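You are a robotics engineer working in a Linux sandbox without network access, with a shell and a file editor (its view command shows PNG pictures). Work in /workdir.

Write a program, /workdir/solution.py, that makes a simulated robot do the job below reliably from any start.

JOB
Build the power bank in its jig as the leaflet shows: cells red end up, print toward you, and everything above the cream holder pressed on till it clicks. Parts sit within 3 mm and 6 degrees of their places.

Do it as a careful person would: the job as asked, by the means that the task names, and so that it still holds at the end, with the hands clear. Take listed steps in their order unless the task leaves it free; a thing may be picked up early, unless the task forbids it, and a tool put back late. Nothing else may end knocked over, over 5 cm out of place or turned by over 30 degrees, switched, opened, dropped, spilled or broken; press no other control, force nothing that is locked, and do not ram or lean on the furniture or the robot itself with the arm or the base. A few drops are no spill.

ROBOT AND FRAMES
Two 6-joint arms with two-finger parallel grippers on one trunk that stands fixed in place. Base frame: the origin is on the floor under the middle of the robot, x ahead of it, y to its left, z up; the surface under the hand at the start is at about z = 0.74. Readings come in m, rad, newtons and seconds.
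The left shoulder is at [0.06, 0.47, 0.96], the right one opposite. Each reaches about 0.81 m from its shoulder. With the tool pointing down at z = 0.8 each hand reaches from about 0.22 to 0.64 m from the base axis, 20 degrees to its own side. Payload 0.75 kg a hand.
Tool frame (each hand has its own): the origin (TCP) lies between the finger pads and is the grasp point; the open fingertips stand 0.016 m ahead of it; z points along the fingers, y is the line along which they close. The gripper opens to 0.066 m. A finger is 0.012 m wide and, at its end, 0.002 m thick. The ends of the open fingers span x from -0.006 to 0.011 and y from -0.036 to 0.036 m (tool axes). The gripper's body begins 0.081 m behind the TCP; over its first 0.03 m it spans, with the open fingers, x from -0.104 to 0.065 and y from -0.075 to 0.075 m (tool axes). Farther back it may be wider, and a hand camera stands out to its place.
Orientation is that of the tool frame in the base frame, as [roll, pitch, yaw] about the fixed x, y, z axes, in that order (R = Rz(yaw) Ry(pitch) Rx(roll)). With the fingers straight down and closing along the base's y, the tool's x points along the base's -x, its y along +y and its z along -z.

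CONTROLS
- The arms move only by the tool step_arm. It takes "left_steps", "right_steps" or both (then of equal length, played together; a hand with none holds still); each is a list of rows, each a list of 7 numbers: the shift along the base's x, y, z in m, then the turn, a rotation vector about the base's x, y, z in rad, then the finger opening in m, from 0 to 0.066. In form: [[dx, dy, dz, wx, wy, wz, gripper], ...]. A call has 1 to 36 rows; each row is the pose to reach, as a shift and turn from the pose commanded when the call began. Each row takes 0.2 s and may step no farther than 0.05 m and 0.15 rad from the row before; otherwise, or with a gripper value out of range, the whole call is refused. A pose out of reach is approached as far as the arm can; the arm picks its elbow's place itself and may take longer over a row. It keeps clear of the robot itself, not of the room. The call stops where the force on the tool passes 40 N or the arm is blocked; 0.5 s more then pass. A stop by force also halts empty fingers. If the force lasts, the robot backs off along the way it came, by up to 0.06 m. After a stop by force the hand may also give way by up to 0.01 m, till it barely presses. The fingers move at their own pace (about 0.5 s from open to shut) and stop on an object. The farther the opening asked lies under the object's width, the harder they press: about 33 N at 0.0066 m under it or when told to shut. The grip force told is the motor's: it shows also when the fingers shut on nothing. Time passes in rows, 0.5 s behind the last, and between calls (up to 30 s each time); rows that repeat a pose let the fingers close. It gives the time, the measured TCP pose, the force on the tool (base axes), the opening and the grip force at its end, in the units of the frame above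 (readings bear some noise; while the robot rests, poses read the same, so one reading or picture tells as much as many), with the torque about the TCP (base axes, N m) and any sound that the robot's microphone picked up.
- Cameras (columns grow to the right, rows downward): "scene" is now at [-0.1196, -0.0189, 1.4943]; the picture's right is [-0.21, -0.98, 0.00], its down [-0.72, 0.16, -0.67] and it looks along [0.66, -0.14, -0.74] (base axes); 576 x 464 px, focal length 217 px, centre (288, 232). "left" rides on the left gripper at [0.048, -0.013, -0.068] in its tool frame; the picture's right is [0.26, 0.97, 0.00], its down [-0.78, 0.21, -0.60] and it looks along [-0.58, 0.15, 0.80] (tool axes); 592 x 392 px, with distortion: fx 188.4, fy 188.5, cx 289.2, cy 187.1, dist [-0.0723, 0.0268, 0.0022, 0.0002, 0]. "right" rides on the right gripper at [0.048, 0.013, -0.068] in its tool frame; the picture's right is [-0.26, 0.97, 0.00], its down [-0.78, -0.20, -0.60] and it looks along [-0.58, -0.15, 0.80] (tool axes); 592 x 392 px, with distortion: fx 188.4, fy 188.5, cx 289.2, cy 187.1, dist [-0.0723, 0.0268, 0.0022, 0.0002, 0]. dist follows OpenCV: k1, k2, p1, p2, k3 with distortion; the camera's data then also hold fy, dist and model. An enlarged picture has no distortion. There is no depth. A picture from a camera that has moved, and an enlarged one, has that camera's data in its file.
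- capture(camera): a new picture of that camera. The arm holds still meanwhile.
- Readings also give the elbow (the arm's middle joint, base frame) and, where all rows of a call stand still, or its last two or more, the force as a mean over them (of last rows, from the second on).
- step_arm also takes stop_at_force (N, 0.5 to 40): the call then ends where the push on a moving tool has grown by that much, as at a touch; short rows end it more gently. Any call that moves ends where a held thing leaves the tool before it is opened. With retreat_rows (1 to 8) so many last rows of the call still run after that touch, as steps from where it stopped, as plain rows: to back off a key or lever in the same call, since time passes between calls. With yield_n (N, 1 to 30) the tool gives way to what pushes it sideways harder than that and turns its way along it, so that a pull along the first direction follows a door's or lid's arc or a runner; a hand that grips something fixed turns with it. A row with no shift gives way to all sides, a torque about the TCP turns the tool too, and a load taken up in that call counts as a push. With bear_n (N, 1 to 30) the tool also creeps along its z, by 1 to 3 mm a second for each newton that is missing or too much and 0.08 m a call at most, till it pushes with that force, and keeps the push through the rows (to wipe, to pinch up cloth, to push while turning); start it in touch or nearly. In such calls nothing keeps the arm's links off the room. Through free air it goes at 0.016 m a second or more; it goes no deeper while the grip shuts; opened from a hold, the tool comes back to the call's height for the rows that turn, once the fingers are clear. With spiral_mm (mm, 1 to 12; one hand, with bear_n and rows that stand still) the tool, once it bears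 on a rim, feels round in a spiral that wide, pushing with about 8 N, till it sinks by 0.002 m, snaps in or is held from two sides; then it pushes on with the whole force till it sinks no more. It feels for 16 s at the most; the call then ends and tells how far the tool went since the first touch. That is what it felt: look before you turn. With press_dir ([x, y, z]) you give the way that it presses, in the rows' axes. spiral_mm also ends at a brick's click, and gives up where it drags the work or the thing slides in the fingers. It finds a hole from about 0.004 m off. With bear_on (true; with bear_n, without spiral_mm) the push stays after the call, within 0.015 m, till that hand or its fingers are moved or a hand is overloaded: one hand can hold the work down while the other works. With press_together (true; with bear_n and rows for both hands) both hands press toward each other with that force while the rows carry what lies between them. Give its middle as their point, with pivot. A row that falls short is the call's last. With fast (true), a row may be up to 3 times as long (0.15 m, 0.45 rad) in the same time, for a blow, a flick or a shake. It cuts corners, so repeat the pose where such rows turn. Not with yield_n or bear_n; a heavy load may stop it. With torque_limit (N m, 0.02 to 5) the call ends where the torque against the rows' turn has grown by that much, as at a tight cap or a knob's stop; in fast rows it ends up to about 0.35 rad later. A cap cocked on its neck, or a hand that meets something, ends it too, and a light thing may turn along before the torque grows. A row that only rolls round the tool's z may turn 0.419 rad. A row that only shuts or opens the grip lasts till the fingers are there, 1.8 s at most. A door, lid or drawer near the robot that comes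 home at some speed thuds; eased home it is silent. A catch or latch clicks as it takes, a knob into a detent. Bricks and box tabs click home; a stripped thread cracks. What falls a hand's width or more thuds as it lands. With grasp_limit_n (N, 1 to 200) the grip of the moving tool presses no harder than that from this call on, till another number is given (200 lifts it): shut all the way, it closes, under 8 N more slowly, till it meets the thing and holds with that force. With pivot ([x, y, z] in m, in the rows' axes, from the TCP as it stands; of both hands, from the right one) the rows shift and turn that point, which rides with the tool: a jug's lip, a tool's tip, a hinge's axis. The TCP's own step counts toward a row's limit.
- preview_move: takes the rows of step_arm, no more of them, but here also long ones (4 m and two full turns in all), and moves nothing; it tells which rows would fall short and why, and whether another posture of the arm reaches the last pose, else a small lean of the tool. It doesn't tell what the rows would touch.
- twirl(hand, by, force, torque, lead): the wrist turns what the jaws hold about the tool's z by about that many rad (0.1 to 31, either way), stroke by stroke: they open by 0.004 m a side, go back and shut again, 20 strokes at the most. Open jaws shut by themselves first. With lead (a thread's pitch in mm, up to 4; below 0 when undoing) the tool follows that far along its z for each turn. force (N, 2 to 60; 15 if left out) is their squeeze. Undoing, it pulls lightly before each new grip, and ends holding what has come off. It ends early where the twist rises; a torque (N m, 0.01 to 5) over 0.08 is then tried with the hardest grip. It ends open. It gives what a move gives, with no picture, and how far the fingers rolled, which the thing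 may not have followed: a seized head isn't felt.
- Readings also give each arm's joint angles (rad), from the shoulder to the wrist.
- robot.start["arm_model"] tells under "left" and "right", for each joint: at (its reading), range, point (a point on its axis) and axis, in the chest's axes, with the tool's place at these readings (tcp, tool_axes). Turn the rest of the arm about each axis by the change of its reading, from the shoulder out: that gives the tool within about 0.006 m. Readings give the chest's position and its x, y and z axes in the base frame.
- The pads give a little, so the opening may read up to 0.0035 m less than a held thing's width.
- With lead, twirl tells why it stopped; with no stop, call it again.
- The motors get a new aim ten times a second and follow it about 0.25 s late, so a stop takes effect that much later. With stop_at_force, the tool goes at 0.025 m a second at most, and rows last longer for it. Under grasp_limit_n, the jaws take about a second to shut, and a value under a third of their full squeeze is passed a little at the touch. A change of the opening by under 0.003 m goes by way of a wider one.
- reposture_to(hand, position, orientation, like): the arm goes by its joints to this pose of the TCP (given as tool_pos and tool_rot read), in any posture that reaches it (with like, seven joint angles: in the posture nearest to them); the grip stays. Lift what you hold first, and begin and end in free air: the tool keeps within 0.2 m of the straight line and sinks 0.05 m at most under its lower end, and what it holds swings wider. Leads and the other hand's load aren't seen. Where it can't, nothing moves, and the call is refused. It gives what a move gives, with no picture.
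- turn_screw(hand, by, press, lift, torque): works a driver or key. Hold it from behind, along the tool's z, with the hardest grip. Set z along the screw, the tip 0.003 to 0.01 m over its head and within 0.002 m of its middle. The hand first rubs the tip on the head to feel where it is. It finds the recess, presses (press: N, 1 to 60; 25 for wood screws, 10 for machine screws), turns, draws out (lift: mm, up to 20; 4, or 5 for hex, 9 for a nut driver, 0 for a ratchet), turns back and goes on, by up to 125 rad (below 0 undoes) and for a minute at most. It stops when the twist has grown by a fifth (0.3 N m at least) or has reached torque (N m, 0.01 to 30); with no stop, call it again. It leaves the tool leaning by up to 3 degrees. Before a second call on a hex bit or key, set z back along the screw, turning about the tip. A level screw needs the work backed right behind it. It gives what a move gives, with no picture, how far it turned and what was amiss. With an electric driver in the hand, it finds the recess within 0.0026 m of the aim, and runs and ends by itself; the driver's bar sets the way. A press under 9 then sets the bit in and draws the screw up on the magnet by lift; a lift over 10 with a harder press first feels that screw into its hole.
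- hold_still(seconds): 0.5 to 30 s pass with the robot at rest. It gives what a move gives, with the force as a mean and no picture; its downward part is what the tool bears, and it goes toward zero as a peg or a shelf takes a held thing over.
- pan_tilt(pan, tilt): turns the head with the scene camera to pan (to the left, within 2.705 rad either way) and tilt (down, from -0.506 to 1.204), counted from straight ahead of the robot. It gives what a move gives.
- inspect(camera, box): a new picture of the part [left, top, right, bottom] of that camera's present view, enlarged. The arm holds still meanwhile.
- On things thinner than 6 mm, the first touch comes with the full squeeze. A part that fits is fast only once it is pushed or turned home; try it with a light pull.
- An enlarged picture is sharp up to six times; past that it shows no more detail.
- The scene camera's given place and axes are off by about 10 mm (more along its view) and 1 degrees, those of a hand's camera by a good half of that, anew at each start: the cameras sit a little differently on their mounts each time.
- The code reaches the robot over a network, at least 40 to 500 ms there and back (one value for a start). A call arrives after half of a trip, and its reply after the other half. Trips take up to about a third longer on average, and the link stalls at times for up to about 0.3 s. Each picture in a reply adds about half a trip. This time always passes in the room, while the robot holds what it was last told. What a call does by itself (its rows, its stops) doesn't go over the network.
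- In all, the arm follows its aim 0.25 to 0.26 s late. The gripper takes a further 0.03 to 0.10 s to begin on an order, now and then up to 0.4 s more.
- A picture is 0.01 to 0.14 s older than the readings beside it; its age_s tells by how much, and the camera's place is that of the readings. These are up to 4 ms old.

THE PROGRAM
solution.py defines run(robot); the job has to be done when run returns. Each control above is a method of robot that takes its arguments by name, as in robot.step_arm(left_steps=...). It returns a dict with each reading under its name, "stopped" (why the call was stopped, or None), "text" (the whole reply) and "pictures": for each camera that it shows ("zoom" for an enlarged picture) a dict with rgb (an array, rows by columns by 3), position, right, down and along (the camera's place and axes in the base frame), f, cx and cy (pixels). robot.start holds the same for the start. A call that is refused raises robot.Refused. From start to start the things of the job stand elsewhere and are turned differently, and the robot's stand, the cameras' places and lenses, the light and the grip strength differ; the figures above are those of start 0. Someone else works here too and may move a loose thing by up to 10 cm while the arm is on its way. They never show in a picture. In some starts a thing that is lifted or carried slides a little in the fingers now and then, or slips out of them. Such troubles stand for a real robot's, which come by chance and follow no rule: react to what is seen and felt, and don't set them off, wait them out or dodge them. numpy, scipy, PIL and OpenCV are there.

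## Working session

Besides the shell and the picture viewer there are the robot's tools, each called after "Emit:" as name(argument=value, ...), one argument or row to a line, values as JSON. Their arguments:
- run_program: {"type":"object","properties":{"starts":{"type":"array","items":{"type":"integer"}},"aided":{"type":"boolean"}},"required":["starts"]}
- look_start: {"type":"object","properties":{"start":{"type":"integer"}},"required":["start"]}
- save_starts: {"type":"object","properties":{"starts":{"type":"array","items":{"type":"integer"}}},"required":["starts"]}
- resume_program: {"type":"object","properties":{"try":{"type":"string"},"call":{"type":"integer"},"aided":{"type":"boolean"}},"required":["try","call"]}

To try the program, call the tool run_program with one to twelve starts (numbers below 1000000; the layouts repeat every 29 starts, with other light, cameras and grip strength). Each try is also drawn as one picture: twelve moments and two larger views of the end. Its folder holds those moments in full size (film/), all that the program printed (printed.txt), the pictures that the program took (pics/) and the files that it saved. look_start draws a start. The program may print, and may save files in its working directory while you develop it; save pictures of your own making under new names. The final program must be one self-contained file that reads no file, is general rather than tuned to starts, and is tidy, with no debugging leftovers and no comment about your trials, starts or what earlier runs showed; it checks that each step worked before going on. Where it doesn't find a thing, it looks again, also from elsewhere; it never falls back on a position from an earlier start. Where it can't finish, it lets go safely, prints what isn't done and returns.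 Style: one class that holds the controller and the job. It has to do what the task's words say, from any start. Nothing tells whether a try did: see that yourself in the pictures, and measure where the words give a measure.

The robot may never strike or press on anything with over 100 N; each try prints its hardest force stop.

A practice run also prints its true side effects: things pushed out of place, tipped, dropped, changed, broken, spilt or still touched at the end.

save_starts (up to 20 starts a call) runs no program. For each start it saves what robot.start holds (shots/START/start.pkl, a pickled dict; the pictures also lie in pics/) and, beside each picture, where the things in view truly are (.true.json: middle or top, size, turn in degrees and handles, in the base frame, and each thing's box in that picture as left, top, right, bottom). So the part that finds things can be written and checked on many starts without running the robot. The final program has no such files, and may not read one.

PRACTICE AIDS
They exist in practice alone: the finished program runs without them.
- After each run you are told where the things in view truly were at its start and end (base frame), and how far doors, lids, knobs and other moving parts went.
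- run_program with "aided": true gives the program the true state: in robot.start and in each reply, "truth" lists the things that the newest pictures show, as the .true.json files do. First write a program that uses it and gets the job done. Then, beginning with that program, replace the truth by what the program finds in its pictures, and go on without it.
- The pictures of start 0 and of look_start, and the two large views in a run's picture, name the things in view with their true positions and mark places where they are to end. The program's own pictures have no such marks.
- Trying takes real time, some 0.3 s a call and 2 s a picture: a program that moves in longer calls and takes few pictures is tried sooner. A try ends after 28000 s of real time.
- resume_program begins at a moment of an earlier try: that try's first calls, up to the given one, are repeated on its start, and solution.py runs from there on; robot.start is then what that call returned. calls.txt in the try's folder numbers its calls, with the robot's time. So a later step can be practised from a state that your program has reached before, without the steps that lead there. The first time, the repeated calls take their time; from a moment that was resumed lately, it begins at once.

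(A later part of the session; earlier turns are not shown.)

```bash
cd /workdir/src; cat g_plan.py
```

```text
    # ------------------------------------------------------------ planning grasps
    # A part gets from grasp to grasp by being set down on the table or by being handed over.
    # Costs stand for risk; they are infinite for what can't be done.

    def reach_costs(self, arm, *tools):
        """The cost of passing through these tool poses, for both wrist postures."""
        joints = self.postures(arm, np.array(tools))
        room = np.where(np.abs(np.diff(joints, axis=0)).max((0, -1)) < 0.9, self.freedom(arm, joints).min(0), 0)
        return np.where(room > 0.1, (0.3 / np.maximum(room, 0.1)) ** 2, np.inf)

    def pick_costs(self, arm, tools, widths, room, solids, others=None):
        """The cost of coming to these tool poses and of lifting from them, and the opening to come with.

        The fingers keep clear of the solids as they come, and of the others, if there are any, as they close."""
        back = tools @ pose(at=-RUN_IN * Z)
        costs = self.reach_costs(arm, back, tools, shifted(tools, LIFT * Z)).min(-1)
        ok = np.flatnonzero(np.isfinite(costs) & (carry(tools, PALM_SHAPE.corners.reshape(-1, 3))[..., 2].min(1) > TABLE))
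        run_in = np.minimum(*[hand_gaps(tools[ok] @ pose(at=-by * Z), widths[ok] + 2 * SPARES[1], solids) for by in (0.015, RUN_IN)])
        ok, run_in = ok[run_in > -MM], run_in[run_in > -MM]
        run_in = np.minimum(run_in, hand_gaps(tools[ok], widths[ok], others or solids))
        openings = np.minimum(widths[ok] + 2 * SPARES[:, None], WIDEST)
        risks = np.array([gap_cost(np.minimum(hand_gaps(tools[ok], opening, solids), run_in)) + gap_cost(own[ok]) for opening, own in zip(openings, room)])
        total, best = np.full(len(tools), np.inf), widths.copy()
        total[ok], best[ok] = costs[ok] + risks.min(0), openings[risks.argmin(0), np.arange(len(ok))]
        return total, best

    def pick_table(self, arm, part, poses, solids):
        """pick_costs for the part at each of these poses, each of its like turns and each grasp."""
        tools = (poses[:, None] @ part.turns)[:, :, None] @ part.grasps
        repeats = len(poses) * len(part.turns)
        costs, openings = self.pick_costs(arm, tools.reshape(-1, 4, 4), np.tile(part.widths, repeats), np.tile(part.room, repeats), solids)
        return costs.reshape(tools.shape[:3]), openings.reshape(tools.shape[:3])

    @staticmethod
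    def slope(arm, part):
        """The turn that makes the far corner of the part's foot its lowest."""
        return np.cross(Z, np.r_[part.slopes * np.sign(-arm.base[:2, 3]), 0])

    def seat_costs(self, arm, part, seat, grasps, widths, solids):
        """The poses in which the part may enter its seat (turned alike, leaning), and their cost with each grasp."""
        goals = (seat @ pose(turn(np.outer(LEANS, X)))[:, None] @ part.turns).reshape(-1, 4, 4)
        tools = (goals[:, None] @ grasps).reshape(-1, 4, 4)
        sloping = (nudged(goals, np.r_[(part.entries[0] + HOVER / 2) * Z, self.slope(arm, part)])[:, None] @ grasps).reshape(-1, 4, 4)
        costs = 3 * self.reach_costs(arm, shifted(tools, part.release.mean() * Z), sloping, shifted(sloping, -HOVER * Z)).min(-1)
        ok = np.flatnonzero(np.isfinite(costs))
        openings, high = np.tile(widths, len(goals))[ok] + 2 * SPARES[0], shifted(tools[ok], part.release[1] * Z)
        costs[ok] += gap_cost(np.minimum(*[hand_gaps(high @ pose(at=-by * Z), openings, solids) for by in (0, 0.012)]))
        costs[ok] += 0.15 * gap_cost(np.maximum(hand_gaps(tools[ok], openings, solids), 0)) + 1.5 * (1 - tools[ok, 2, 0])
        return goals, costs.reshape(len(goals), -1) + np.repeat(40 * LEANS, len(part.turns))[:, None]

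    @staticmethod
    def pass_costs(part, grasps, widths, taken):
        """The cost of handing the part from these grasps to the part's grasp number taken, for each like turn."""
        tools = (inverse(part.turns @ part.grasps[taken])[:, None] @ grasps).reshape(-1, 4, 4)
        ok = np.flatnonzero(tools[:, 2, 2] < 0.35)
        taker = placed((fingers_shape(part.widths[taken] + 2 * SPARES[1]), EYE), (fingers_shape(part.widths[taken]), EYE), (PALM_SHAPE, EYE), (WRIST_SHAPE, EYE))
        costs = np.full(len(tools), np.inf)
        costs[ok] = 3 + 2 * gap_cost(np.minimum(*[hand_gaps(tools[ok], np.tile(widths, len(part.turns))[ok] + by, taker) for by in (0, 2 * SPARES[0])]) - MM)
        costs[ok] += 1 + tools[ok, 2, 2]
        return costs.reshape(len(part.turns), -1)

    def free_spot(self, part, arm=None):
        """A place on the table as far as may be from all things: between the arms, or out of the way before one of them."""
        spots = np.array([(x, y, 0) for x in np.arange(-0.12, 0.121, 0.02) for y in np.arange(-0.33, -0.245, 0.02)])
        spots[:, 0] += 0.3 * self.midline + 0.7 * arm.base[0, 3] if arm else self.midline
        things = np.array([carry(m, body.middle) for body, m in self.lying()] + [Z + Y])
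        sizes = np.array([body.size.max() / 2 for body, _ in self.lying()] + [0])
        clear = (np.linalg.norm(spots[:, None, :2] - things[:, :2], axis=2) - sizes).min(1) - part.size.max() / 2
        reach = np.max([np.linalg.norm(spots[:, :2] - each.base[:2, 3], axis=1) for each in ([arm] if arm else self.arms)], 0)
        return spots[np.argmax(np.minimum(clear, 0.04) + 0.3 * np.minimum(clear, 0.14) - 0.5 * np.abs(reach - np.clip(reach, 0.32, 0.53)) - 0.1 * np.abs(spots[:, 1] + 0.3))]

    @staticmethod
    def resting_places(part, spot, attitudes=None):
        """The part's poses on the table at a spot, in its safe attitudes unless others are given."""
        places = part.rests if attitudes is None else attitudes
        at = spot - carry(places, part.middle)
        at[:, 2] = TABLE - carry(places, part.points)[..., 2].min(1)
        return shifted(places, at)

    def rest_costs(self, arm, places, solids):
        """The poses from which the held thing may be let go onto these places, and their costs."""
        goals = (places[:, None] @ arm.held.part.turns).reshape(-1, 4, 4)
        tips = FINGER_SKIN[:, :3] + arm.grip_width / 2 * Y
        drops = np.maximum(TABLE - carry(goals @ arm.grasp, np.vstack([tips, tips * [1, -1, 1]]))[..., 2].min(1), 0)
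        goals, n = shifted(goals, np.outer(drops, Z)), len(goals)
        costs = self.pick_costs(arm, shifted(goals @ arm.grasp, MM * Z), np.full(n, arm.grip_width), np.tile(SPARES[:, None], n), solids)[0]
        return goals, costs + 2 * drops / MM

    def chart(self, thing, seat):
        """For each hand and grasp, what it still costs to get the thing to the seat."""
        part, solids = thing.part, self.obstacles(thing)
        places = self.resting_places(part, self.free_spot(part))
        rest = np.array([self.pick_table(arm, part, places, solids)[0].min(1) for arm in self.arms])
        values = np.array([self.seat_costs(arm, part, seat, part.grasps, part.widths, solids)[1].min(0) for arm in self.arms]) + part.costs
        for _ in range(3):
            from_rest = 3 + (rest + values[:, None]).min((0, 2))
            better = (rest + from_rest[:, None]).min(1)
            for giver in (0, 1):
                for taken in cheapest(values[1 - giver]):
                    if taken not in part.passes:
                        part.passes[taken] = self.pass_costs(part, part.grasps, part.widths, taken).min(0)
                    better[giver] = np.minimum(better[giver], part.passes[taken] + values[1 - giver, taken])
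            values = np.minimum(values, better + part.costs)
        return Record(seat=seat, solids=solids, values=values, places=places, from_rest=3 + (rest + values[:, None]).min((0, 2)))

    def eased_costs(self, arm, thing, grasps, rise, twist, lean):
        """pick_costs for a hand that is raised, and turned so that its fingers turn the thing as they close; with its poses."""
        part, tools, solids = thing.part, shifted(thing.pose @ grasps, rise * Z), self.obstacles(thing)
        widths, room = np.tile(part.widths, len(part.turns)), np.tile(part.room, len(part.turns))
        pivots, swings = pose(at=carry(tools, PAD)), pose(turn(twist * Z + lean * np.cross(tools[:, :3, 1], Z)))
        swings = pivots @ swings @ inverse(pivots)
        if twist or lean:
            widths = widths * np.cos(lean) / np.cos(twist) + 0.012 * (np.tan(abs(twist)) + np.sin(abs(lean)))
            costs, openings = self.pick_costs(arm, swings @ tools, widths, np.tile(SPARES[:, None], len(tools)), self.obstacles(), solids)
            costs += 12 * (widths > 0.5 * part.size.max()) * bool(twist)
            for i in np.flatnonzero(np.isfinite(costs)):
                costs[i] += gap_cost(distances(carry(swings[i] @ thing.pose, part.points) + 4 * MM * Z, solids).min())
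        else:
            costs, openings = self.pick_costs(arm, tools, widths, room, solids)
        costs[(np.abs(tools[:, 2, 1]) > 0.3) & bool(rise or twist or lean)] = np.inf
        return costs, openings, inverse(thing.pose) @ tools, inverse(thing.pose) @ swings @ tools

    def best_pick(self, thing, values):
        """The cheapest way to take up a thing that lies somewhere, given what each hand and grasp still cost after it."""
        part, best = thing.part, Record(cost=np.inf)
        grasps = (part.turns[:, None] @ part.grasps).reshape(-1, 4, 4)
        for rise, twist, lean, cost in EASINGS:
            for arm, value in zip(self.arms, values):
                if best.cost > value.min() + cost + 1 and not (twist and part.turns is ROUND):
                    costs, openings, held, aims = self.eased_costs(arm, thing, grasps, rise, twist, lean)
                    costs += cost + np.tile(value, len(part.turns)) + self.random.uniform(0, self.mishaps, costs.shape)
                    for failed in (inverse(thing.pose) @ tool for tool in self.fumbles):
                        parallel = np.abs((aims * failed)[:, :3, :3].sum(1)).min(1) > np.cos(25 * DEG)
                        costs += 15 * parallel * (np.linalg.norm(aims[:, :3, 3] - failed[:3, 3], axis=1) < 0.01)
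                    i = costs.argmin()
                    if costs[i] < best.cost:
                        best = Record(cost=costs[i], arm=arm, grasp=held[i], aim=aims[i], width=part.widths[i % len(part.widths)], opening=openings[i])
        return best

    @staticmethod
    def shoves(thing):
        """The ways in which a lying thing can be shoved, straight or round by one end: its poses along each, and the track of the point that is pushed."""
        part, shares = thing.part, np.linspace(0, 1, 6)
        middle, length = carry(thing.pose, part.middle), thing.pose[:3, part.size.argmax()] * [1, 1, 0] * part.size.max()
        ways = [(pose(at=np.outer(shares, far * way)), middle) for way in ROUND[::2, :3, 0] for far in (0.025, 0.05, 0.08)]
        for end in (length, -length) * int(np.linalg.norm(length) > 0.05):
            for pivot, angles in ((pose(at=middle - 0.23 * end), (-55, -40, -25, 25, 40, 55)), (pose(at=middle + 0.12 * end), (-70, 70))):
                ways += [(pivot @ pose(turn(np.outer(shares, angle * DEG * Z))) @ inverse(pivot), middle + 0.42 * end) for angle in angles]
        return np.array([moves @ thing.pose for moves, _ in ways]), np.array([carry(moves, point) for moves, point in ways])

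    def overhang(self, part, poses):
        """How far a part at these poses reaches under the robot's platform and the room round it."""
        return BODY.corners[..., 0].max() - carry(inverse(self.room) @ poses, part.points)[..., 0].min(-1)

    def shove_costs(self, thing, paths, values):
        """The cost of what is in the way of these paths of a thing, and of taking it at their ends or else shoving it on."""
        part, ends = thing.part, paths[:, -1]
        points = carry(paths[:, 1:], part.points) + 1.5 * MM * Z
        hindrances = placed((STATION if points[..., 2].min() < TABLE / 4 else FIXTURES, EYE), (WALLS, EYE), (BASE, EYE), *self.lying(thing))
        gaps = distances(points, hindrances).min(-1)
        outward = np.array([(carry(ends, part.middle) - arm.base[:3, 3]) * [1, 1, 0] for arm in self.arms])
        reach, across = np.linalg.norm(outward, axis=2), np.abs(np.cross(unit(outward), ends[:, :3, part.size.argmax()])[..., 2])
        later = values.min() + 30 + (np.abs(reach - np.clip(reach, 0.3, 0.55)) * (100 + 100 * across)).min(0) - 0.2 * gaps[:, -1] / MM
        costs = 8 * np.maximum(-gaps.min(1), 0) / MM + 10 * np.exp(-gaps[:, -1] / (8 * MM)) + 0.6 * np.maximum(self.overhang(part, ends) / MM + 50, 0)
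        free = cheapest(costs + later, 30000 // (len(part.turns) * len(part.grasps)))
        for arm, value in zip(self.arms, values):
            later[free] = np.minimum(later[free], (self.pick_table(arm, part, ends[free], self.obstacles(thing))[0].min(1) + value).min(1))
        return costs + later

    def best_stroke(self, arm, thing, track):
        """The tool poses with which the shut fingertips push a thing along a track, or drag it where they can't get behind it."""
        way, points, best = unit(track[1] - track[0]), carry(thing.pose, thing.part.points), Record(cost=np.inf)
        others, solids, behind = self.obstacles(thing), self.obstacles(), track[0] - np.outer(np.arange(0, 0.1, MM), way)
        low, high = points[:, 2].min(), points[:, 2].max()
        inside = distances(behind + np.linspace(low - track[0, 2], high - track[0, 2], 8)[:, None, None] * Z, placed((thing.part.shape, thing.pose))).min(0) < MM
        back, tilt, bearing, roll = np.mgrid[-6:19:6, 15:66:5, -45:46:15, 0:360:90].reshape(4, -1)
        starts = (behind[np.flatnonzero(inside).max(initial=0)] - np.outer(back * MM, way)) * [1, 1, 0] + (low + 4 * MM) * Z
        tools = fingertip_poses(starts, np.arctan2(*(starts - arm.base[:3, 3]).T[1::-1]) + bearing * DEG, tilt * DEG, roll * DEG)[0]
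        ends = shifted(tools, track[-1] - track[0] + np.outer(np.maximum(back, 0) * MM, way))
        costs = self.reach_costs(arm, shifted(tools, (high - low + 0.01) * Z), tools, ends).min(-1) + 0.03 * tilt + 4 * (back < 0)
        rises = np.arange(0, high - low + 2 * MM, 2 * MM)
        for i in cheapest(costs, 300):
            if costs[i] < best.cost:
                free = np.minimum.accumulate(hand_gaps(shifted(tools[i], np.outer(rises[::-1], Z)), 0, solids) > 0)
                rise = rises[-free.sum()]
                path = shifted(tools[i], np.vstack([np.zeros(3), track - track[0] + max(back[i], 0) * MM * way]) + rise * Z)
                cost = costs[i] + 0.5 * gap_cost(hand_gaps(path, 0, others).min()) + 14 * rise / rises[-1]
                if free.any() and cost < best.cost:
                    best = Record(cost=cost, arm=arm, path=path, sink=min(rise, 9 * MM))
        return best

    def best_shove(self, thing, values):
        """The best stroke by which a thing gets to where it is easier to take."""
        paths, tracks = self.shoves(thing)
        costs, best = 4 + self.shove_costs(thing, paths, values) + self.mishaps * self.random.uniform(2, 5, len(paths)), Record(cost=np.inf)
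        for i in cheapest(costs):
            for arm in self.arms:
                if costs[i] < best.cost:
                    stroke = self.best_stroke(arm, thing, tracks[i])
                    stroke.cost, stroke.end = stroke.cost + costs[i], paths[i, -1]
                    best = min(best, stroke, key=lambda each: each.cost)
        return best

    def best_start(self, thing, chart):
        """The best first move with a lying thing: to pick it up or, where that is hard or has failed, to shove it."""
        options = [self.best_pick(thing, chart.values)]
        options[0].cost += 10 * len(self.fumbles)
        if options[0].cost > chart.values.min() + (99 if self.on_stack(thing) else AWKWARD) and not self.lies_in(thing, chart.seat):
            options.append(self.best_shove(thing, chart.values))
        return min(options, key=lambda option: option.cost)

    def best_move(self, arm, chart):
        """What best to do next with the thing that the arm holds: seat it, set it down or hand it over."""
        part, grasp, width = arm.held.part, arm.grasp[None], np.array([arm.grip_width])
        goals, costs = self.seat_costs(arm, part, chart.seat, grasp, width, chart.solids)
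        options = [Record(cost=costs.min(), action="seat", goal=goals[costs.argmin()])]
        goals, costs = self.rest_costs(arm, chart.places, chart.solids)
        costs += chart.from_rest.repeat(len(part.turns))
        options.append(Record(cost=costs.min(), action="rest", goal=goals[costs.argmin()]))
        values = chart.values[int(arm is self.arms[0])]
        for taken in cheapest(values, 60):
            costs = self.pass_costs(part, grasp, width, taken)[:, 0] + values[taken] + self.random.uniform(0, self.mishaps)
            taking = part.turns[costs.argmin()] @ part.grasps[taken]
            options.append(Record(cost=costs.min(), action="pass", grasp=taking, aim=taking, width=part.widths[taken],
                                  opening=min(part.widths[taken] + 2 * SPARES[1], WIDEST)))
        for option in sorted(options, key=lambda option: option.cost)[:12]:
            if option.action == "pass":
                option.goal = self.meeting(arm, option.grasp)
            if np.isfinite(option.cost) and option.goal is not None:
                return option
        raise Snag("there is no way on with the %s" % part.name)

    def meeting(self, giver, grasp):
        """A pose of the held thing, low over the table, at which both hands can hold it; None if there is none."""
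        part, taker, solids = giver.held.part, self.other(giver), self.obstacles()
        poses = pose(Rotation.random(6000, rng=self.random).as_matrix())
        spots = self.free_spot(part) + self.random.uniform([-0.02, -0.01, 0.05], [0.02, 0.04, 0.24], (len(poses), 3))
        poses, costs = shifted(poses, spots - carry(poses, part.middle)), 12 * spots[:, 2]
        for arm, g in ((giver, giver.grasp), (taker, grasp)):
            tools = poses @ g
            joints = np.nan_to_num(self.postures(arm, tools))
            costs += (self.reach_costs(arm, tools, tools @ pose(at=-RUN_IN * Z)) + 0.08 * np.abs(joints - arm.joints).sum(-1)).min(-1)
            costs += 2 * np.maximum(tools[:, 2, 2], 0) + np.maximum(tools[:, 0, 2] * arm.signs[0], -0.3)
            costs[carry(tools, PALM_SHAPE.corners.reshape(-1, 3))[..., 2].min(1) < TABLE + 0.015] = np.inf
        best = poses[cheapest(costs, 250)]
        if len(best):
            gaps = np.min([hand_gaps(best @ g @ pose(at=-by * Z), WIDEST, solids) for g in (giver.grasp, grasp) for by in (0, RUN_IN)]
                          + [distances(carry(best, part.points), solids).min(1)], 0)
            return next(iter(best[gaps > 0.015]), None)
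        return None
```

```bash
cd /workdir/src; cat i_survey.py j_job.py k_run.py
```

```text
    # ------------------------------------------------------------ finding the parts

    def balance(self, pic):
        """Learns a camera's colour cast from the mat in a picture."""
        points = np.insert(np.mgrid[-0.39:0.39:0.01, -0.2:0.1:0.01].reshape(2, -1).T, 2, 0, axis=1)
        pixels = project(pic, points)[0]
        seen = in_view(pic, pixels)
        seen[seen] = ~hidden(points[seen], pic.pose[:3, 3], np.vstack([pic.blockers, placed((FIXTURES, EYE)).planes]))
        if seen.any():
            self.mat_colours[pic.name] = np.vstack([self.mat_colours.get(pic.name, np.zeros((0, 3))), lookup(pic.smooth, pixels[seen])])

    def explain(self, pic, but=None):
        """Tells a picture what is known to be in it, but for one thing."""
        known = self.lying(but) + [(BASE, EYE)]
        pic.gain = np.float32(MAT_COLOUR / np.median(self.mat_colours.get(pic.name, [MAT_COLOUR]), axis=0))
        pic.blockers = placed(*pic.hands, *known, (FIXTURES, EYE), (PLATFORM, self.room)).planes
        pic.stack, pic.cover = placed((self.stack(), EYE)), about(spread(1.5 * MM, 0.003), EYE, -0.1 * Y)
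        pic.expected[:] = 0
        expect(pic, MAT, EYE)
        pic.expected |= np.uint16(2) * (cv2.erode(pic.expected, np.ones((13, 13))) == 0)
        for body, m in known + [(FIXTURES, EYE)]:
            expect(pic, body, m)
        for body, m in pic.hands + [(WALLS, EYE), (PLATFORM, self.room)]:
            expect(pic, body, m, True)
        return pic

    def overview(self):
        """Pictures of the whole table from the scene camera."""
        for arm in self.arms:
            self.park(arm)
        return [self.look(None, box_corners((self.midline + x, -0.13, 0.01), (0.2, 0.27, 0.02))) for x in (-0.34, 0, 0.34)]

    def peer(self, points, facing=Z, but=None, sights=None):
        """A near picture of some points, if may be from the side that they face, by a hand that stays high over the table."""
        middle, options, sights = points.mean(0), [], points if sights is None else sights
        hiders, solids = placed(*self.lying(but), (BASE, EYE), (PLATFORM, self.room)).planes, self.obstacles()
        nearest = max(0.19, 1.1 * np.ptp(points, axis=0).max())
        for arm in self.arms:
            joints = np.vstack([self.vantages(arm, middle, nearest + more, (0, 65 * DEG), 700) for more in (0, 0.04, 0.09, 0.16)])
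            tools = self.tool(arm, joints)
            eyes = (tools @ arm.eye)[:, :3, 3]
            costs = 12 * np.linalg.norm(eyes - middle, axis=1) - 5 * unit(eyes - middle) @ facing + 0.2 * np.abs(joints - arm.joints).sum(1)
            costs += 6 * np.mean([hidden(eyes, sight, hiders) for sight in sights[::len(sights) // 16 + 1]], 0)
            best = cheapest(np.where(carry(tools, SKIN[::4, :3])[..., 2].min(1) > 0.105, costs, np.inf), 60)
            best = best[self.arm_gaps(arm, joints[best], solids) > 0.015] if len(best) else best
            options += [(costs[i], arm, joints[i]) for i in best]
        if not options:
            raise Snag("no camera gets near enough")
        _, arm, joints = min(options, key=lambda option: option[0])
        self.park(self.other(arm))
        self.travel(arm, joints, wary=True)
        return self.look(arm, points)

    def loose(self, part=None):
        return [thing for thing in self.things if not thing.seated and part in (None, thing.part)]

    def missing(self):
        return [part for part in PARTS if sum(thing.part is part for thing in self.things) < len(part.seats)]

    def forget(self, thing):
        self.things = [each for each in self.things if each is not thing]
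        self.last_seen[thing.part.name] = thing.pose[:3, 3]

    def recognise(self, pics, more=()):
        """Looks in some pictures for the missing parts, with more pictures to bear them out.

        It adds those that it is sure of to the things, and tells the doubtful ones, the likeliest first."""
        grids, doubts, views = [], [], [self.explain(pic) for pic in (*pics, *more)]
        for pic in pics:
            pixels = np.moveaxis(np.mgrid[1:pic.size[1] - 1:2, 1:pic.size[0] - 1:2][::-1], 0, -1).astype(float)
            spots = ray_to_level(pic, pixels, 0.01)
            near = ((spots[..., :2] > AREA[0]) & (spots[..., :2] < AREA[1])).all(-1)
            grids.append(Record(pic=pic, pixels=pixels, spots=spots, near=near, like=likeness(pic.smooth[1:-1:2, 1:-1:2] * pic.gain)))
        for colour in ("slate", "cream", "teal", "red", "green", "black", "orange", "white"):
            kinds, tried = [part for part in PARTS if part.colour == colour], []
            size = min(part.size.max() for part in kinds)
            least = np.inf if len(kinds) > 1 else 1.25
            while len(tried) < 3 + 4 * (least == np.inf) and any(part.colour == colour for part in self.missing()):
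                strength, first, pixel, spot = max((blob(grid, colour, size, tried) for grid in grids), key=lambda seed: seed[0])
                if strength < 0.07:
                    break
                seeing = [first] + [pic for pic in views if pic is not first and in_view(pic, project(pic, spot)[0], -20)][:2]
                found = max((identify(part, seeing, pixel) for part in kinds), key=lambda each: each.score)
                print("    ", first.name, colour, "%.2f" % strength, (spot * 1e3).round(), "%.2f" % found.score, found.part.name if found.score else "")  #D
                if found.score < least:
                    tried.append(spot)
                    doubts.append(found)
                    continue
                self.things.append(found)
                for pic in views:
                    expect(pic, found.part.shape, found.pose)
                    pic.blockers = np.vstack([pic.blockers, placed((found.part.shape, found.pose)).planes])
        return sorted((doubt for doubt in doubts if doubt.score > 0.5), key=lambda doubt: -doubt.score)

    def scrutinise(self, guess, scene):
        """What a guess turns out to be from near by, and the picture that shows it."""
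        part, middle = guess.part, carry(guess.pose, guess.part.middle)
        frame, facing = box_corners(middle, part.size.max() / 2 + np.array([0.02, 0.02, 0])), unit(Z - 0.5 * unit(middle * [1, 1, 0] + 0.6 * Y))
        pic = self.peer(frame, facing, guess, carry(guess.pose, part.skin.points))
        views = [self.explain(each, guess) for each in [pic] + scene if in_view(each, project(each, middle)[0], 10)][:2]
        options = [identify(kind, views, project(views[0], middle)[0]) for kind in PARTS if kind.colour == part.colour and views]
        options = [each for each in options if each.score > 0 and not self.doubles(each, guess)]
        return max([judge(part, guess.pose, views, spread(3 * MM, 0.06))] + options, key=lambda each: each.score), pic

    def doubles(self, guess, but):
        """Whether a guess is just another known thing of its kind."""
        part = guess.part
        return any(np.linalg.norm(carry(thing.pose, part.middle) - carry(guess.pose, part.middle)) < 0.7 * part.size.min()
                   for thing in self.things if thing.part is part and thing is not but)

    def clear_up(self, doubts, scene):
        """Takes a near look at doubtful things while parts of their colour are missing."""
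        for guess in doubts:
            if any(part.colour == guess.part.colour for part in self.missing()) and self.is_vacant(guess):
                found = self.scrutinise(guess, scene)[0]
                print("   doubt", guess.part.name, "%.2f" % guess.score, (guess.pose[:3, 3] * 1e3).round(), found.part.name, "%.2f" % found.score)  #D
                if found.score > (1.1 if found.part.colour == "white" else 0.85) and self.is_vacant(found):
                    self.things.append(found)

    def is_vacant(self, guess):
        """Whether no known thing lies where a guess has its middle."""
        return distances(carry(guess.pose, guess.part.middle), placed(*self.lying())) > 0.3 * min(guess.part.size.min(), 0.02)

    def check_things(self, pics):
        """Forgets the loose things that the pictures no longer show where they were."""
        for thing in self.loose():
            middle = carry(thing.pose, thing.part.middle)
            views = [self.explain(pic, thing) for pic in pics if in_view(pic, project(pic, middle)[0], 10)][:1]
            check = judge(thing.part, thing.pose, views, spread(MM, 0.02))
            if check.seen > 0.4 and check.score < 0.6 and not self.on_stack(thing):
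                print("   gone", thing.part.name, "%.2f" % check.score)  #D
                self.forget(thing)

    def search_for(self, part, scene):
        """Goes over the table with the hands' cameras till a part is found, first where it was lost or may be hidden."""
        spots = np.insert(np.mgrid[-0.52:0.53:0.02, -0.44:0.15:0.02].reshape(2, -1).T, 2, 0.005, axis=1)
        solids = placed(*self.lying(), (BASE, EYE), (FIXTURES, EYE))
        spots = spots[distances(spots, solids) > 2 * MM]
        wanted = 1.0 + 20 * hidden(spots, scene[0].pose[:3, 3], self.explain(scene[0]).blockers)
        wanted *= 1 + 3 * (np.linalg.norm(spots - self.last_seen.get(part.name, Z), axis=1) < 0.13)
        near = np.abs(spots[:, None] - spots).max(2) < 0.105
        for _ in range(30):
            if self.loose(part) or not wanted.any():
                break
            best = ((near @ wanted) * (wanted > 0)).argmax()
            group = near[best] & (wanted >= wanted[near[best]].max())
            try:
                pic = self.peer(np.vstack([spots[group] + side * 0.02 for side in (-X - Y, X + Y)]), sights=spots[group])
                self.clear_up([guess for guess in self.recognise([pic], scene) if guess.part.colour == part.colour], scene)
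                wanted[in_view(pic, project(pic, spots)[0], 10) & ~hidden(spots, pic.pose[:3, 3], pic.blockers) & near[best]] = 0
            except Snag:
                wanted[group] = 0
            wanted[best] = 0
            wanted[group] //= 4

    def survey(self, part):
        """Brings the knowledge of the loose things up to date, and searches hard for a part that is needed now."""
        for looks_left in (2, 1, 0):
            scene = self.overview()
            self.check_things(scene)
            if not looks_left or not self.missing() or len(self.things) >= self.most_found and self.loose(part):
                break
            self.clear_up(self.recognise(scene), scene)
        self.search_for(part, scene)
        self.most_found = len(self.things)
        return scene

    def examine(self, thing, scene):
        """Makes sure from near by how a thing lies."""
        part, middle = thing.part, carry(thing.pose, thing.part.middle)
        found, pic = self.scrutinise(thing, scene)
        print("   examined", part.name, "%.2f" % found.score, (offset(thing.pose, found.pose) * 1e3).round(1), "tilt %.0f" % (np.arccos(found.pose[2, 2]) / DEG))  #D
        if found.score < (0.55 if self.on_stack(thing) else 0.75) or found.part is not part:
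            self.forget(thing)
            raise Snag("the %s is not where it was" % part.name)
        alike = [found.pose] if part.twin is None else [found.pose, found.pose @ part.twin]
        thing.pose, thing.votes = min(alike, key=lambda m: apart(part, m, thing.pose)), 0
        told = self.face(thing, pic)
        if part is SHELL:
            outward = unit(middle - self.arms[int(middle[0] < self.midline)].base[:3, 3])
            for m in sorted((thing.pose, thing.pose @ HALF_TURN), key=lambda m: -m[:3, 1] @ outward):
                with suppress(Snag):
                    told = told or self.face(thing, self.explain(self.peer(carry(m, box_corners((0, -0.038, 0.05), (0.04, 0, 0.025))), -m[:3, 1], thing), thing))

    def face(self, thing, pic):
        """Lets a picture vote between a thing's pose and its twin of the same outline; tells whether it had a say."""
        part = thing.part
        vote = 0 if part.twin is None else np.sign(marked(part, thing.pose, pic) - marked(part, thing.pose @ part.twin, pic))
        if part.twin is not None: print("   vote", part.name, vote, thing.votes, pic.n)  #D
        thing.votes = min(thing.votes + vote, 2)
        if vote < 0 and thing.votes <= 0:
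            self.put(thing, thing.pose @ part.twin)
            thing.votes = 1
        return vote != 0
    # ------------------------------------------------------------ the job

    def secure(self, arm, thing, seat):
        """Makes sure that a thing lies in its seat, and presses it home."""
        part, height = thing.part, self.inspect_seat(arm, thing, seat)
        for boldness in BOLDNESS:
            for point in part.presses:
                if not self.clicked(thing) and (height > PROUD or part.clicks and not self.popped):
                    self.press(arm, thing, point, boldness)
                    height = self.inspect_seat(arm, thing, seat)
        if not self.clicked(thing) and (height > PROUD + 0.5 * MM or part.clicks and not self.popped and self.mishaps < 3):
            raise Snag("the %s does not go home" % part.name)
        thing.pose, thing.seated = self.seat_near(thing, seat), True
        self.built.append(thing)

    def exposed(self):
        """The parts that have to click and can be got at, the latest first."""
        covered = any(thing.part is LID for thing in self.built)
        return [thing for thing in self.built[::-1] if thing.part.clicks and (thing.part in (LID, BUTTON, PLUG) or not covered)]

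    def mend(self, rounds):
        """Presses on the seated parts, in rounds of some boldness, till those that came loose have clicked again."""
        self.due = sum(thing.part.clicks for thing in self.built)
        for boldness in rounds:
            for thing in self.exposed():
                for point in thing.part.presses:
                    if self.owed and (thing.part is not BUTTON or boldness > 1 and not self.to_do()):
                        with suppress(Snag):
                            self.press(self.nearer, thing, point, boldness)

    def audit(self):
        """While a click is missing, looks whether one of the latest parts has been knocked off its seat."""
        for thing in self.exposed()[:2]:
            if self.owed:
                seat = thing.pose
                self.park(self.other(self.nearer))
                self.watch(self.nearer, carry(seat, thing.part.middle))
                thing.seated, self.built = False, [each for each in self.built if each is not thing]
                self.inspect_seat(self.nearer, thing, seat)
                thing.pose, thing.seated = seat, True
                self.built = sorted(self.built + [thing], key=lambda each: PARTS.index(each.part))

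    def choose(self, part, seat):
        """The loose part that is best to take next, looked at from near by; first any that went astray on the stack."""
        scene = self.survey(part)
        things = [thing for thing in self.loose(part) if self.on_stack(thing)] or self.loose(part)
        if not things:
            raise Snag("no %s is to be seen" % part.name)
        if len(things) > 1:
            chart = self.chart(things[0], seat)
            things.sort(key=lambda thing: self.best_pick(thing, chart.values).cost + self.random.uniform(0, 3 * self.mishaps))
        if not self.clicked(things[0]):
            self.examine(things[0], scene)
        return things[0]

    def mount(self, part, seat):
        """Finds a part, brings it to its seat and makes it fast there."""
        self.popped, self.due = self.owed, self.due + part.clicks
        thing = self.choose(part, seat)
        if self.clicked(thing) and apart(part, thing.pose, seat) < np.pi / 2 or self.lies_in(thing, seat) and self.mishaps % 2 != part.clicks:
            arm = self.nearer
            self.park(self.other(arm))
            self.watch(arm, carry(seat, part.middle))
        else:
            arm, goal = self.fetch(thing, seat)
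            self.insert(arm, goal)
        try:
            self.secure(arm, thing, seat)
        except Snag:
            if part is BUTTON and not self.clicked(thing) and thing.pose[2, 3] - seat[2, 3] > 4.2 * MM:
                thing.pose = thing.pose @ part.twin
            raise

    def free_hands(self):
        """Sets down what a hand still holds, and takes both hands out of the way."""
        for arm in sorted(self.arms, key=lambda arm: arm.held is not None):
            for _ in range(3):
                try:
                    self.rise(arm, 0.02)
                    if arm.held:
                        self.rest(arm)
                    self.park(arm)
                    break
                except self.setbacks as snag:
                    print("Snag: %s." % snag)

    def to_do(self):
        """The empty seats and their parts in the leaflet's order; of the cells, those far from the nearer arm come first."""
        cells = sorted(CELL.seats, key=lambda seat: -np.linalg.norm(seat[:3, 3] - self.nearer.home[:3, 3]))
        return [(part, seat) for part in PARTS for seat in (cells if part is CELL else part.seats)
                if not any(np.allclose(thing.pose[:3, 3], seat[:3, 3]) for thing in self.built)]

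    def try_step(self):
        """Makes fast what came loose, then mounts the next part; tells whether that went without a snag."""
        try:
            self.mend(BOLDNESS[:1] if self.mishaps else BOLDNESS)
            self.audit()
            self.mount(*self.to_do()[0])
            return True
        except self.setbacks as snag:
            print("Snag: %s." % snag)
            if not isinstance(snag, Snag): tell(traceback.format_exc()[-600:])  #D
            self.free_hands()
            return False
        finally:
            for arm in self.arms:
                arm.base = arm.home

    def assemble(self):
        """Mounts part after part, till all are in or there have been too many snags."""
        snags = 0
        while self.to_do() and self.mishaps < TRIES and snags < MOST_SNAGS:
            if self.try_step():
                self.mishaps = 0
                for arm in self.arms:
                    arm.declined = arm.declined[:0]
            else:
                self.mishaps, snags = self.mishaps + 1, snags + 1
        self.mend((1, 1.15, 1, 1.5, 1))

    def build(self):
        """Does the whole job, leaves the hands clear and prints how it stands."""
        try:
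            self.prepare()
            self.assemble()
        except self.setbacks as snag:
            print("Giving up: %s." % snag)
        self.free_hands()
        if self.to_do():
            print("Not done: no %s in place." % ", ".join(part.name for part, _ in self.to_do()))
        if self.owed:
            print("Not done: %d of the parts in place did not click." % self.owed)
        if not self.to_do() and not self.owed:
            print("The power bank is built.")
def run(robot):
    PowerBankBuilder(robot).build()
```

```bash
cd /workdir/src; sed -n 1,215p h_handle.py
```

```text
    # ------------------------------------------------------------ handling parts

    def come_to(self, arm, *tools):
        """Travels to the first of some tool poses, in the posture that serves best for all of them."""
        joints = self.postures(arm, tools[0])
        costs = self.reach_costs(arm, *tools) + 0.1 * np.nan_to_num(np.abs(joints - arm.joints).sum(1))
        if not np.isfinite(costs.min()):
            raise Snag("out of the %s arm's reach" % arm.name)
        self.travel(arm, joints[costs.argmin()])

    def clear_above(self, arm, tool, joints, least=0.0):
        """The lowest pose straight over a tool pose at which the hand and its load are clear of all things."""
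        tools = shifted(tool, np.outer(np.arange(least, 0.125, 0.005), Z))
        joints = self.posture_near(arm, tools, joints)
        reached = np.minimum.accumulate(leeway(joints)) > 0.05
        return tools[np.where(reached, np.minimum(self.arm_gaps(arm, np.nan_to_num(joints), self.obstacles()), 0.018), -1).argmax()]

    def come_over(self, arm, *tools):
        """Like come_to, but the last stretch between other things leads straight down."""
        above = self.clear_above(arm, tools[0], self.postures(arm, tools[0])[self.reach_costs(arm, *tools).argmin()])
        self.come_to(arm, above, *tools)
        if above[2, 3] > tools[0][2, 3]:
            self.glide(arm, tools[0], 6 * MM)

    def rise(self, arm, least):
        self.withdraw(arm, self.clear_above(arm, self.tool(arm), arm.joints, least))
        if self.arm_gaps(arm, arm.joints[None], self.obstacles())[0] < 8 * MM:
            self.dip(arm, -0.03)

    def find_in_hand(self, arm, swing=np.zeros(3)):
        """Measures how the held thing sits between the fingers, which may have failed to swing it round."""
        thing, tool = arm.held, self.tool(arm)
        cover = turned(spread([1.5 * MM, 0.4 * MM, 1.5 * MM], [0.05, 0.06, 0.03]), tool[:3, :3]) + spread(0.01 * np.linalg.norm(swing), 0)
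        cover[3:, 3:] += 0.5 * np.outer(swing, swing)
        pic = self.look_at(arm, thing)
        found = track(thing.part.shape, thing.pose, pic, about(cover, thing.pose, carry(tool, PAD)), ASTRAY)
        self.trace("in hand", found, thing.pose, tool)  #D
        if found.match > 0.4:
            self.put(thing, found.pose)
            self.face(thing, pic)

    def grasp(self, arm, thing, pick, doubt):
        """Comes up to a thing, takes aim by the hand's camera and closes the fingers on it."""
        body, back = thing.part.shape, pose(at=-RUN_IN * Z)
        grasp, width, opening = pick.aim, pick.width, pick.opening
        self.grip(arm, opening)
        self.come_to(arm, thing.pose @ grasp @ back, thing.pose @ grasp, shifted(thing.pose @ grasp, LIFT * Z))
        anchor, cover = thing.pose, about(doubt, thing.pose, carry(thing.pose, thing.part.middle))
        pic = self.look_at(arm, thing)
        found = track(body, anchor, pic, cover, SLID)
        self.trace("far", found, anchor)  #D
        if found.match < 0.5 or sunk(thing.part, found.pose) > 6 * MM:
            self.face(thing, pic)
            raise Snag("the %s is not where it was" % thing.part.name)
        self.put(thing, found.pose)
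        near = pose(at=-0.016 * Z)
        self.glide(arm, thing.pose @ grasp @ near)
        found = locate(body, thing.pose, self.look_at(arm, thing), found.cover + spread(0.3 * MM, 0.005))
        self.trace("near", found, thing.pose)  #D
        self.put(thing, found.pose)
        self.settle(arm, thing.pose @ grasp @ near, 1.8 * MM, tries=2)
        self.glide(arm, thing.pose @ grasp, 4 * MM)
        self.settle(arm, thing.pose @ grasp, 1.4 * MM)
        self.trace("at", None, thing.pose @ grasp, self.tool(arm))  #D
        if not np.allclose(pick.aim, pick.grasp):
            for step in np.arange(opening, width + 3 * MM, -3.2 * MM)[1:]:
                self.grip(arm, step)
        self.grip(arm, 0)
        print("   opening %.1f for %.1f" % (arm.opening / MM, width / MM))  #D
        if not width - max(4.5 * MM, 0.1 * width) < arm.opening < max(width + 2.5 * MM, opening - 2 * SPARES[2]):
            self.relax(arm)
            self.let_go(arm, opening)
            raise Snag("the fingers missed the %s" % thing.part.name)
        tool, aimed = self.tool(arm), thing.pose @ grasp
        centred = shifted(aimed @ inverse(pick.grasp), tool[:3, 1] * (tool[:3, 1] @ (tool[:3, 3] - aimed[:3, 3])))
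        arm.held, arm.grasp, arm.grip_width = thing, inverse(centred) @ tool, width

    def let_go(self, arm, opening, away=RUN_IN):
        """Opens the fingers and draws them back."""
        tool, arm.held = self.tool(arm), None
        self.grip(arm, opening)
        self.glide(arm, tool @ pose(at=-away * Z))

    def pick_up(self, thing, pick):
        arm = pick.arm
        self.park(self.other(arm))
        self.fumbles.append(thing.pose @ pick.aim)
        self.grasp(arm, thing, pick, spread(2.5 * MM, 0.04))
        if self.overhang(thing.part, thing.pose) > 0:
            self.glide(arm, shifted(self.tool(arm), self.overhang(thing.part, thing.pose) * Y + 3 * MM * Z), 4 * MM)
        self.rise(arm, LIFT)
        self.fumbles.clear()
        self.find_in_hand(arm, thing.pose[:3, :3] @ offset(pick.aim, pick.grasp)[3:])

    def set_down(self, arm, goal):
        thing, tool = arm.held, goal @ arm.grasp
        self.come_to(arm, shifted(tool, 0.025 * Z), tool)
        self.glide(arm, shifted(tool, 5 * MM * Z))
        self.settle(arm, shifted(tool, 5 * MM * Z), 2.5 * MM, tries=2)
        self.glide(arm, shifted(tool, -3 * MM * Z), 2 * MM, learn=False)
        self.trace("down", None, goal, thing.pose)  #D
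        at = shifted(goal, (thing.pose[:3, 3] - goal[:3, 3]) * [1, 1, 0])
        self.let_go(arm, arm.grip_width + 2 * SPARES[2])
        thing.pose = at

    def rest(self, arm, aside=False):
        """Sets the held thing down in the safest way that there is."""
        part, solids = arm.held.part, self.obstacles()
        tilted = (pose(turn(15 * DEG * np.array([X, -X, Y, -Y])))[:, None] @ part.rests).reshape(-1, 4, 4)
        for attitudes in (part.rests, part.attitudes, tilted):
            for spot in (self.free_spot(part, each) for each in ((arm, None) if aside else (None, arm))):
                goals, costs = self.rest_costs(arm, self.resting_places(part, spot, attitudes), solids)
                if np.isfinite(costs.min()):
                    return self.set_down(arm, goals[costs.argmin()])
        raise Snag("there is no place to set down the %s" % part.name)

    def shove(self, thing, stroke):
        """Moves a thing along with the shut fingertips."""
        arm, self.fumbles = stroke.arm, []
        self.park(self.other(arm))
        self.grip(arm, 0)
        self.come_over(arm, shifted(stroke.path[0], 0.025 * Z), stroke.path[0], stroke.path[-1])
        found = locate(thing.part.shape, thing.pose, self.look_at(arm, thing), spread(2.5 * MM, 0.03))
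        path = shifted(stroke.path, (carry(found.pose, thing.part.middle) - carry(thing.pose, thing.part.middle)) * [1, 1, 0])
        self.trace("shove", found, thing.pose)  #D
        self.glide(arm, shifted(path[0], 3 * MM * Z), 4 * MM)
        self.settle(arm, shifted(path[0], 3 * MM * Z), 1.5 * MM)
        thing.pose, joints = stroke.end, [arm.joints]
        for tool in shifted(path, -stroke.sink * Z):
            joints.extend(self.straight(arm, joints[-1], tool, 4 * MM))
        self.follow(arm, joints[:max(np.logical_and.accumulate(leeway(np.array(joints)) > 0).sum(), 1)], learn=False)
        self.trace("shoved", None, path[-1], self.tool(arm))  #D
        self.relax(arm)
        self.rise(arm, LIFT)

    def make_way(self, thing, seat, cost):
        """Sets aside a loose thing that makes another one hard to take or to seat; tells whether there was one."""
        ends = np.array([thing.pose[:3, 3], seat[:3, 3]])
        reaches = [(np.linalg.norm(each.pose[:3, 3] - ends, axis=1).min() - 2 * each.part.size.max(), each) for each in self.loose() if each is not thing]
        for _, blocker in sorted((pair for pair in reaches if pair[0] < 0.04), key=lambda pair: pair[0])[:4]:
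            self.forget(blocker)
            eased = self.best_start(thing, self.chart(thing, seat)).cost
            self.things.append(blocker)
            if eased < cost - 10:
                part, solids = blocker.part, self.obstacles(blocker)
                values = [self.pick_table(arm, part, self.resting_places(part, self.free_spot(part, arm)), solids)[0].min((0, 1)) for arm in self.arms]
                pick = self.best_pick(blocker, values + part.costs)
                print("  blocker", part.name, "%.1f -> %.1f, %.1f" % (cost, eased, pick.cost))  #D
                if pick.cost < cost - eased:
                    self.pick_up(blocker, pick)
                    self.rest(pick.arm, aside=True)
                    return True
        return False

    def hand_over(self, giver, pick):
        thing, taker = giver.held, self.other(giver)
        tool = pick.goal @ giver.grasp
        self.come_to(giver, tool, tool @ pose(at=-RUN_IN * Z))
        self.relax(giver)
        self.find_in_hand(giver)
        self.grasp(taker, thing, pick, spread(2.5 * MM, 0.03))
        giver.held = None
        self.let_go(giver, giver.grip_width + 2 * SPARES[1], 0.06)
        self.find_in_hand(taker)
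        self.park(giver)

    def fetch(self, thing, seat):
        """Gets a thing into a hand in such a way that it can be seated; tells the hand and the pose to aim for."""
        chart = self.chart(thing, seat)
        print("  chart", chart.values.min(1).round(1))  #D
        for _ in range(8):
            arm = next((arm for arm in self.arms if arm.held), None)
            if arm is None:
                start = self.best_start(thing, chart)
                print("  start", round(start.cost, 1), *([] if start.cost > 1e9 else [start.arm.name, carry(start.grasp, PAD) * 1e3, start.width] if hasattr(start, "grasp") else ["SHOVE", start.arm.name, carry(start.path[[0, -1]], PAD).ravel() * 1e3, start.sink]))  #D
                if start.cost > AWKWARD and self.make_way(thing, seat, start.cost):
                    chart = self.chart(thing, seat)
                elif not np.isfinite(start.cost):
                    raise Snag("there is no way to take the %s" % thing.part.name)
                elif hasattr(start, "grasp"):
                    self.pick_up(thing, start)
                else:
                    self.shove(thing, start)
                    raise Snag("the %s was hard to take and has been shoved aside" % thing.part.name)
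                continue
            move = self.best_move(arm, chart)
            print("  move", arm.name, move.action, round(move.cost, 1))  #D
            if move.action == "seat":
                return arm, move.goal
            if move.action == "rest":
                self.set_down(arm, move.goal)
            else:
                self.hand_over(arm, move)
        raise Snag("the %s does not get into a fit grasp" % thing.part.name)

    # ------------------------------------------------------------ seating parts

    def stack(self, but=None):
        return joined((BASE, EYE), *[(thing.part.shape, thing.pose) for thing in self.things if thing.seated and thing is not but])

    def on_stack(self, thing):
        """Whether a thing lies on what is in the jig."""
        return all(thing is not arm.held for arm in self.arms) and over_jig(thing.part, thing.pose)

    def watch(self, arm, target):
        """Sets a free hand's camera to look at a place on the jig from the side."""
        solids = self.obstacles(arm=arm)
        joints = np.vstack([self.vantages(arm, target, distance, (55 * DEG, 75 * DEG)) for distance in (0.17, 0.21, 0.26)])
        eyes = (self.tool(arm, joints) @ arm.eye)[:, :3, 3]
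        upright = (self.tool(arm, joints) @ arm.eye)[:, 2, 1]
        costs = 20 * np.linalg.norm(eyes - target, axis=1) + 0.15 * np.abs(joints - arm.joints).sum(1) + upright + 2 * unit(eyes - target)[:, 0] * -arm.signs[0]
        joints = joints[np.argsort(costs)[:80]]
        free = self.arm_gaps(arm, joints, solids) > 0.014
        if free.any():
            self.travel(arm, joints[free.argmax()])
```

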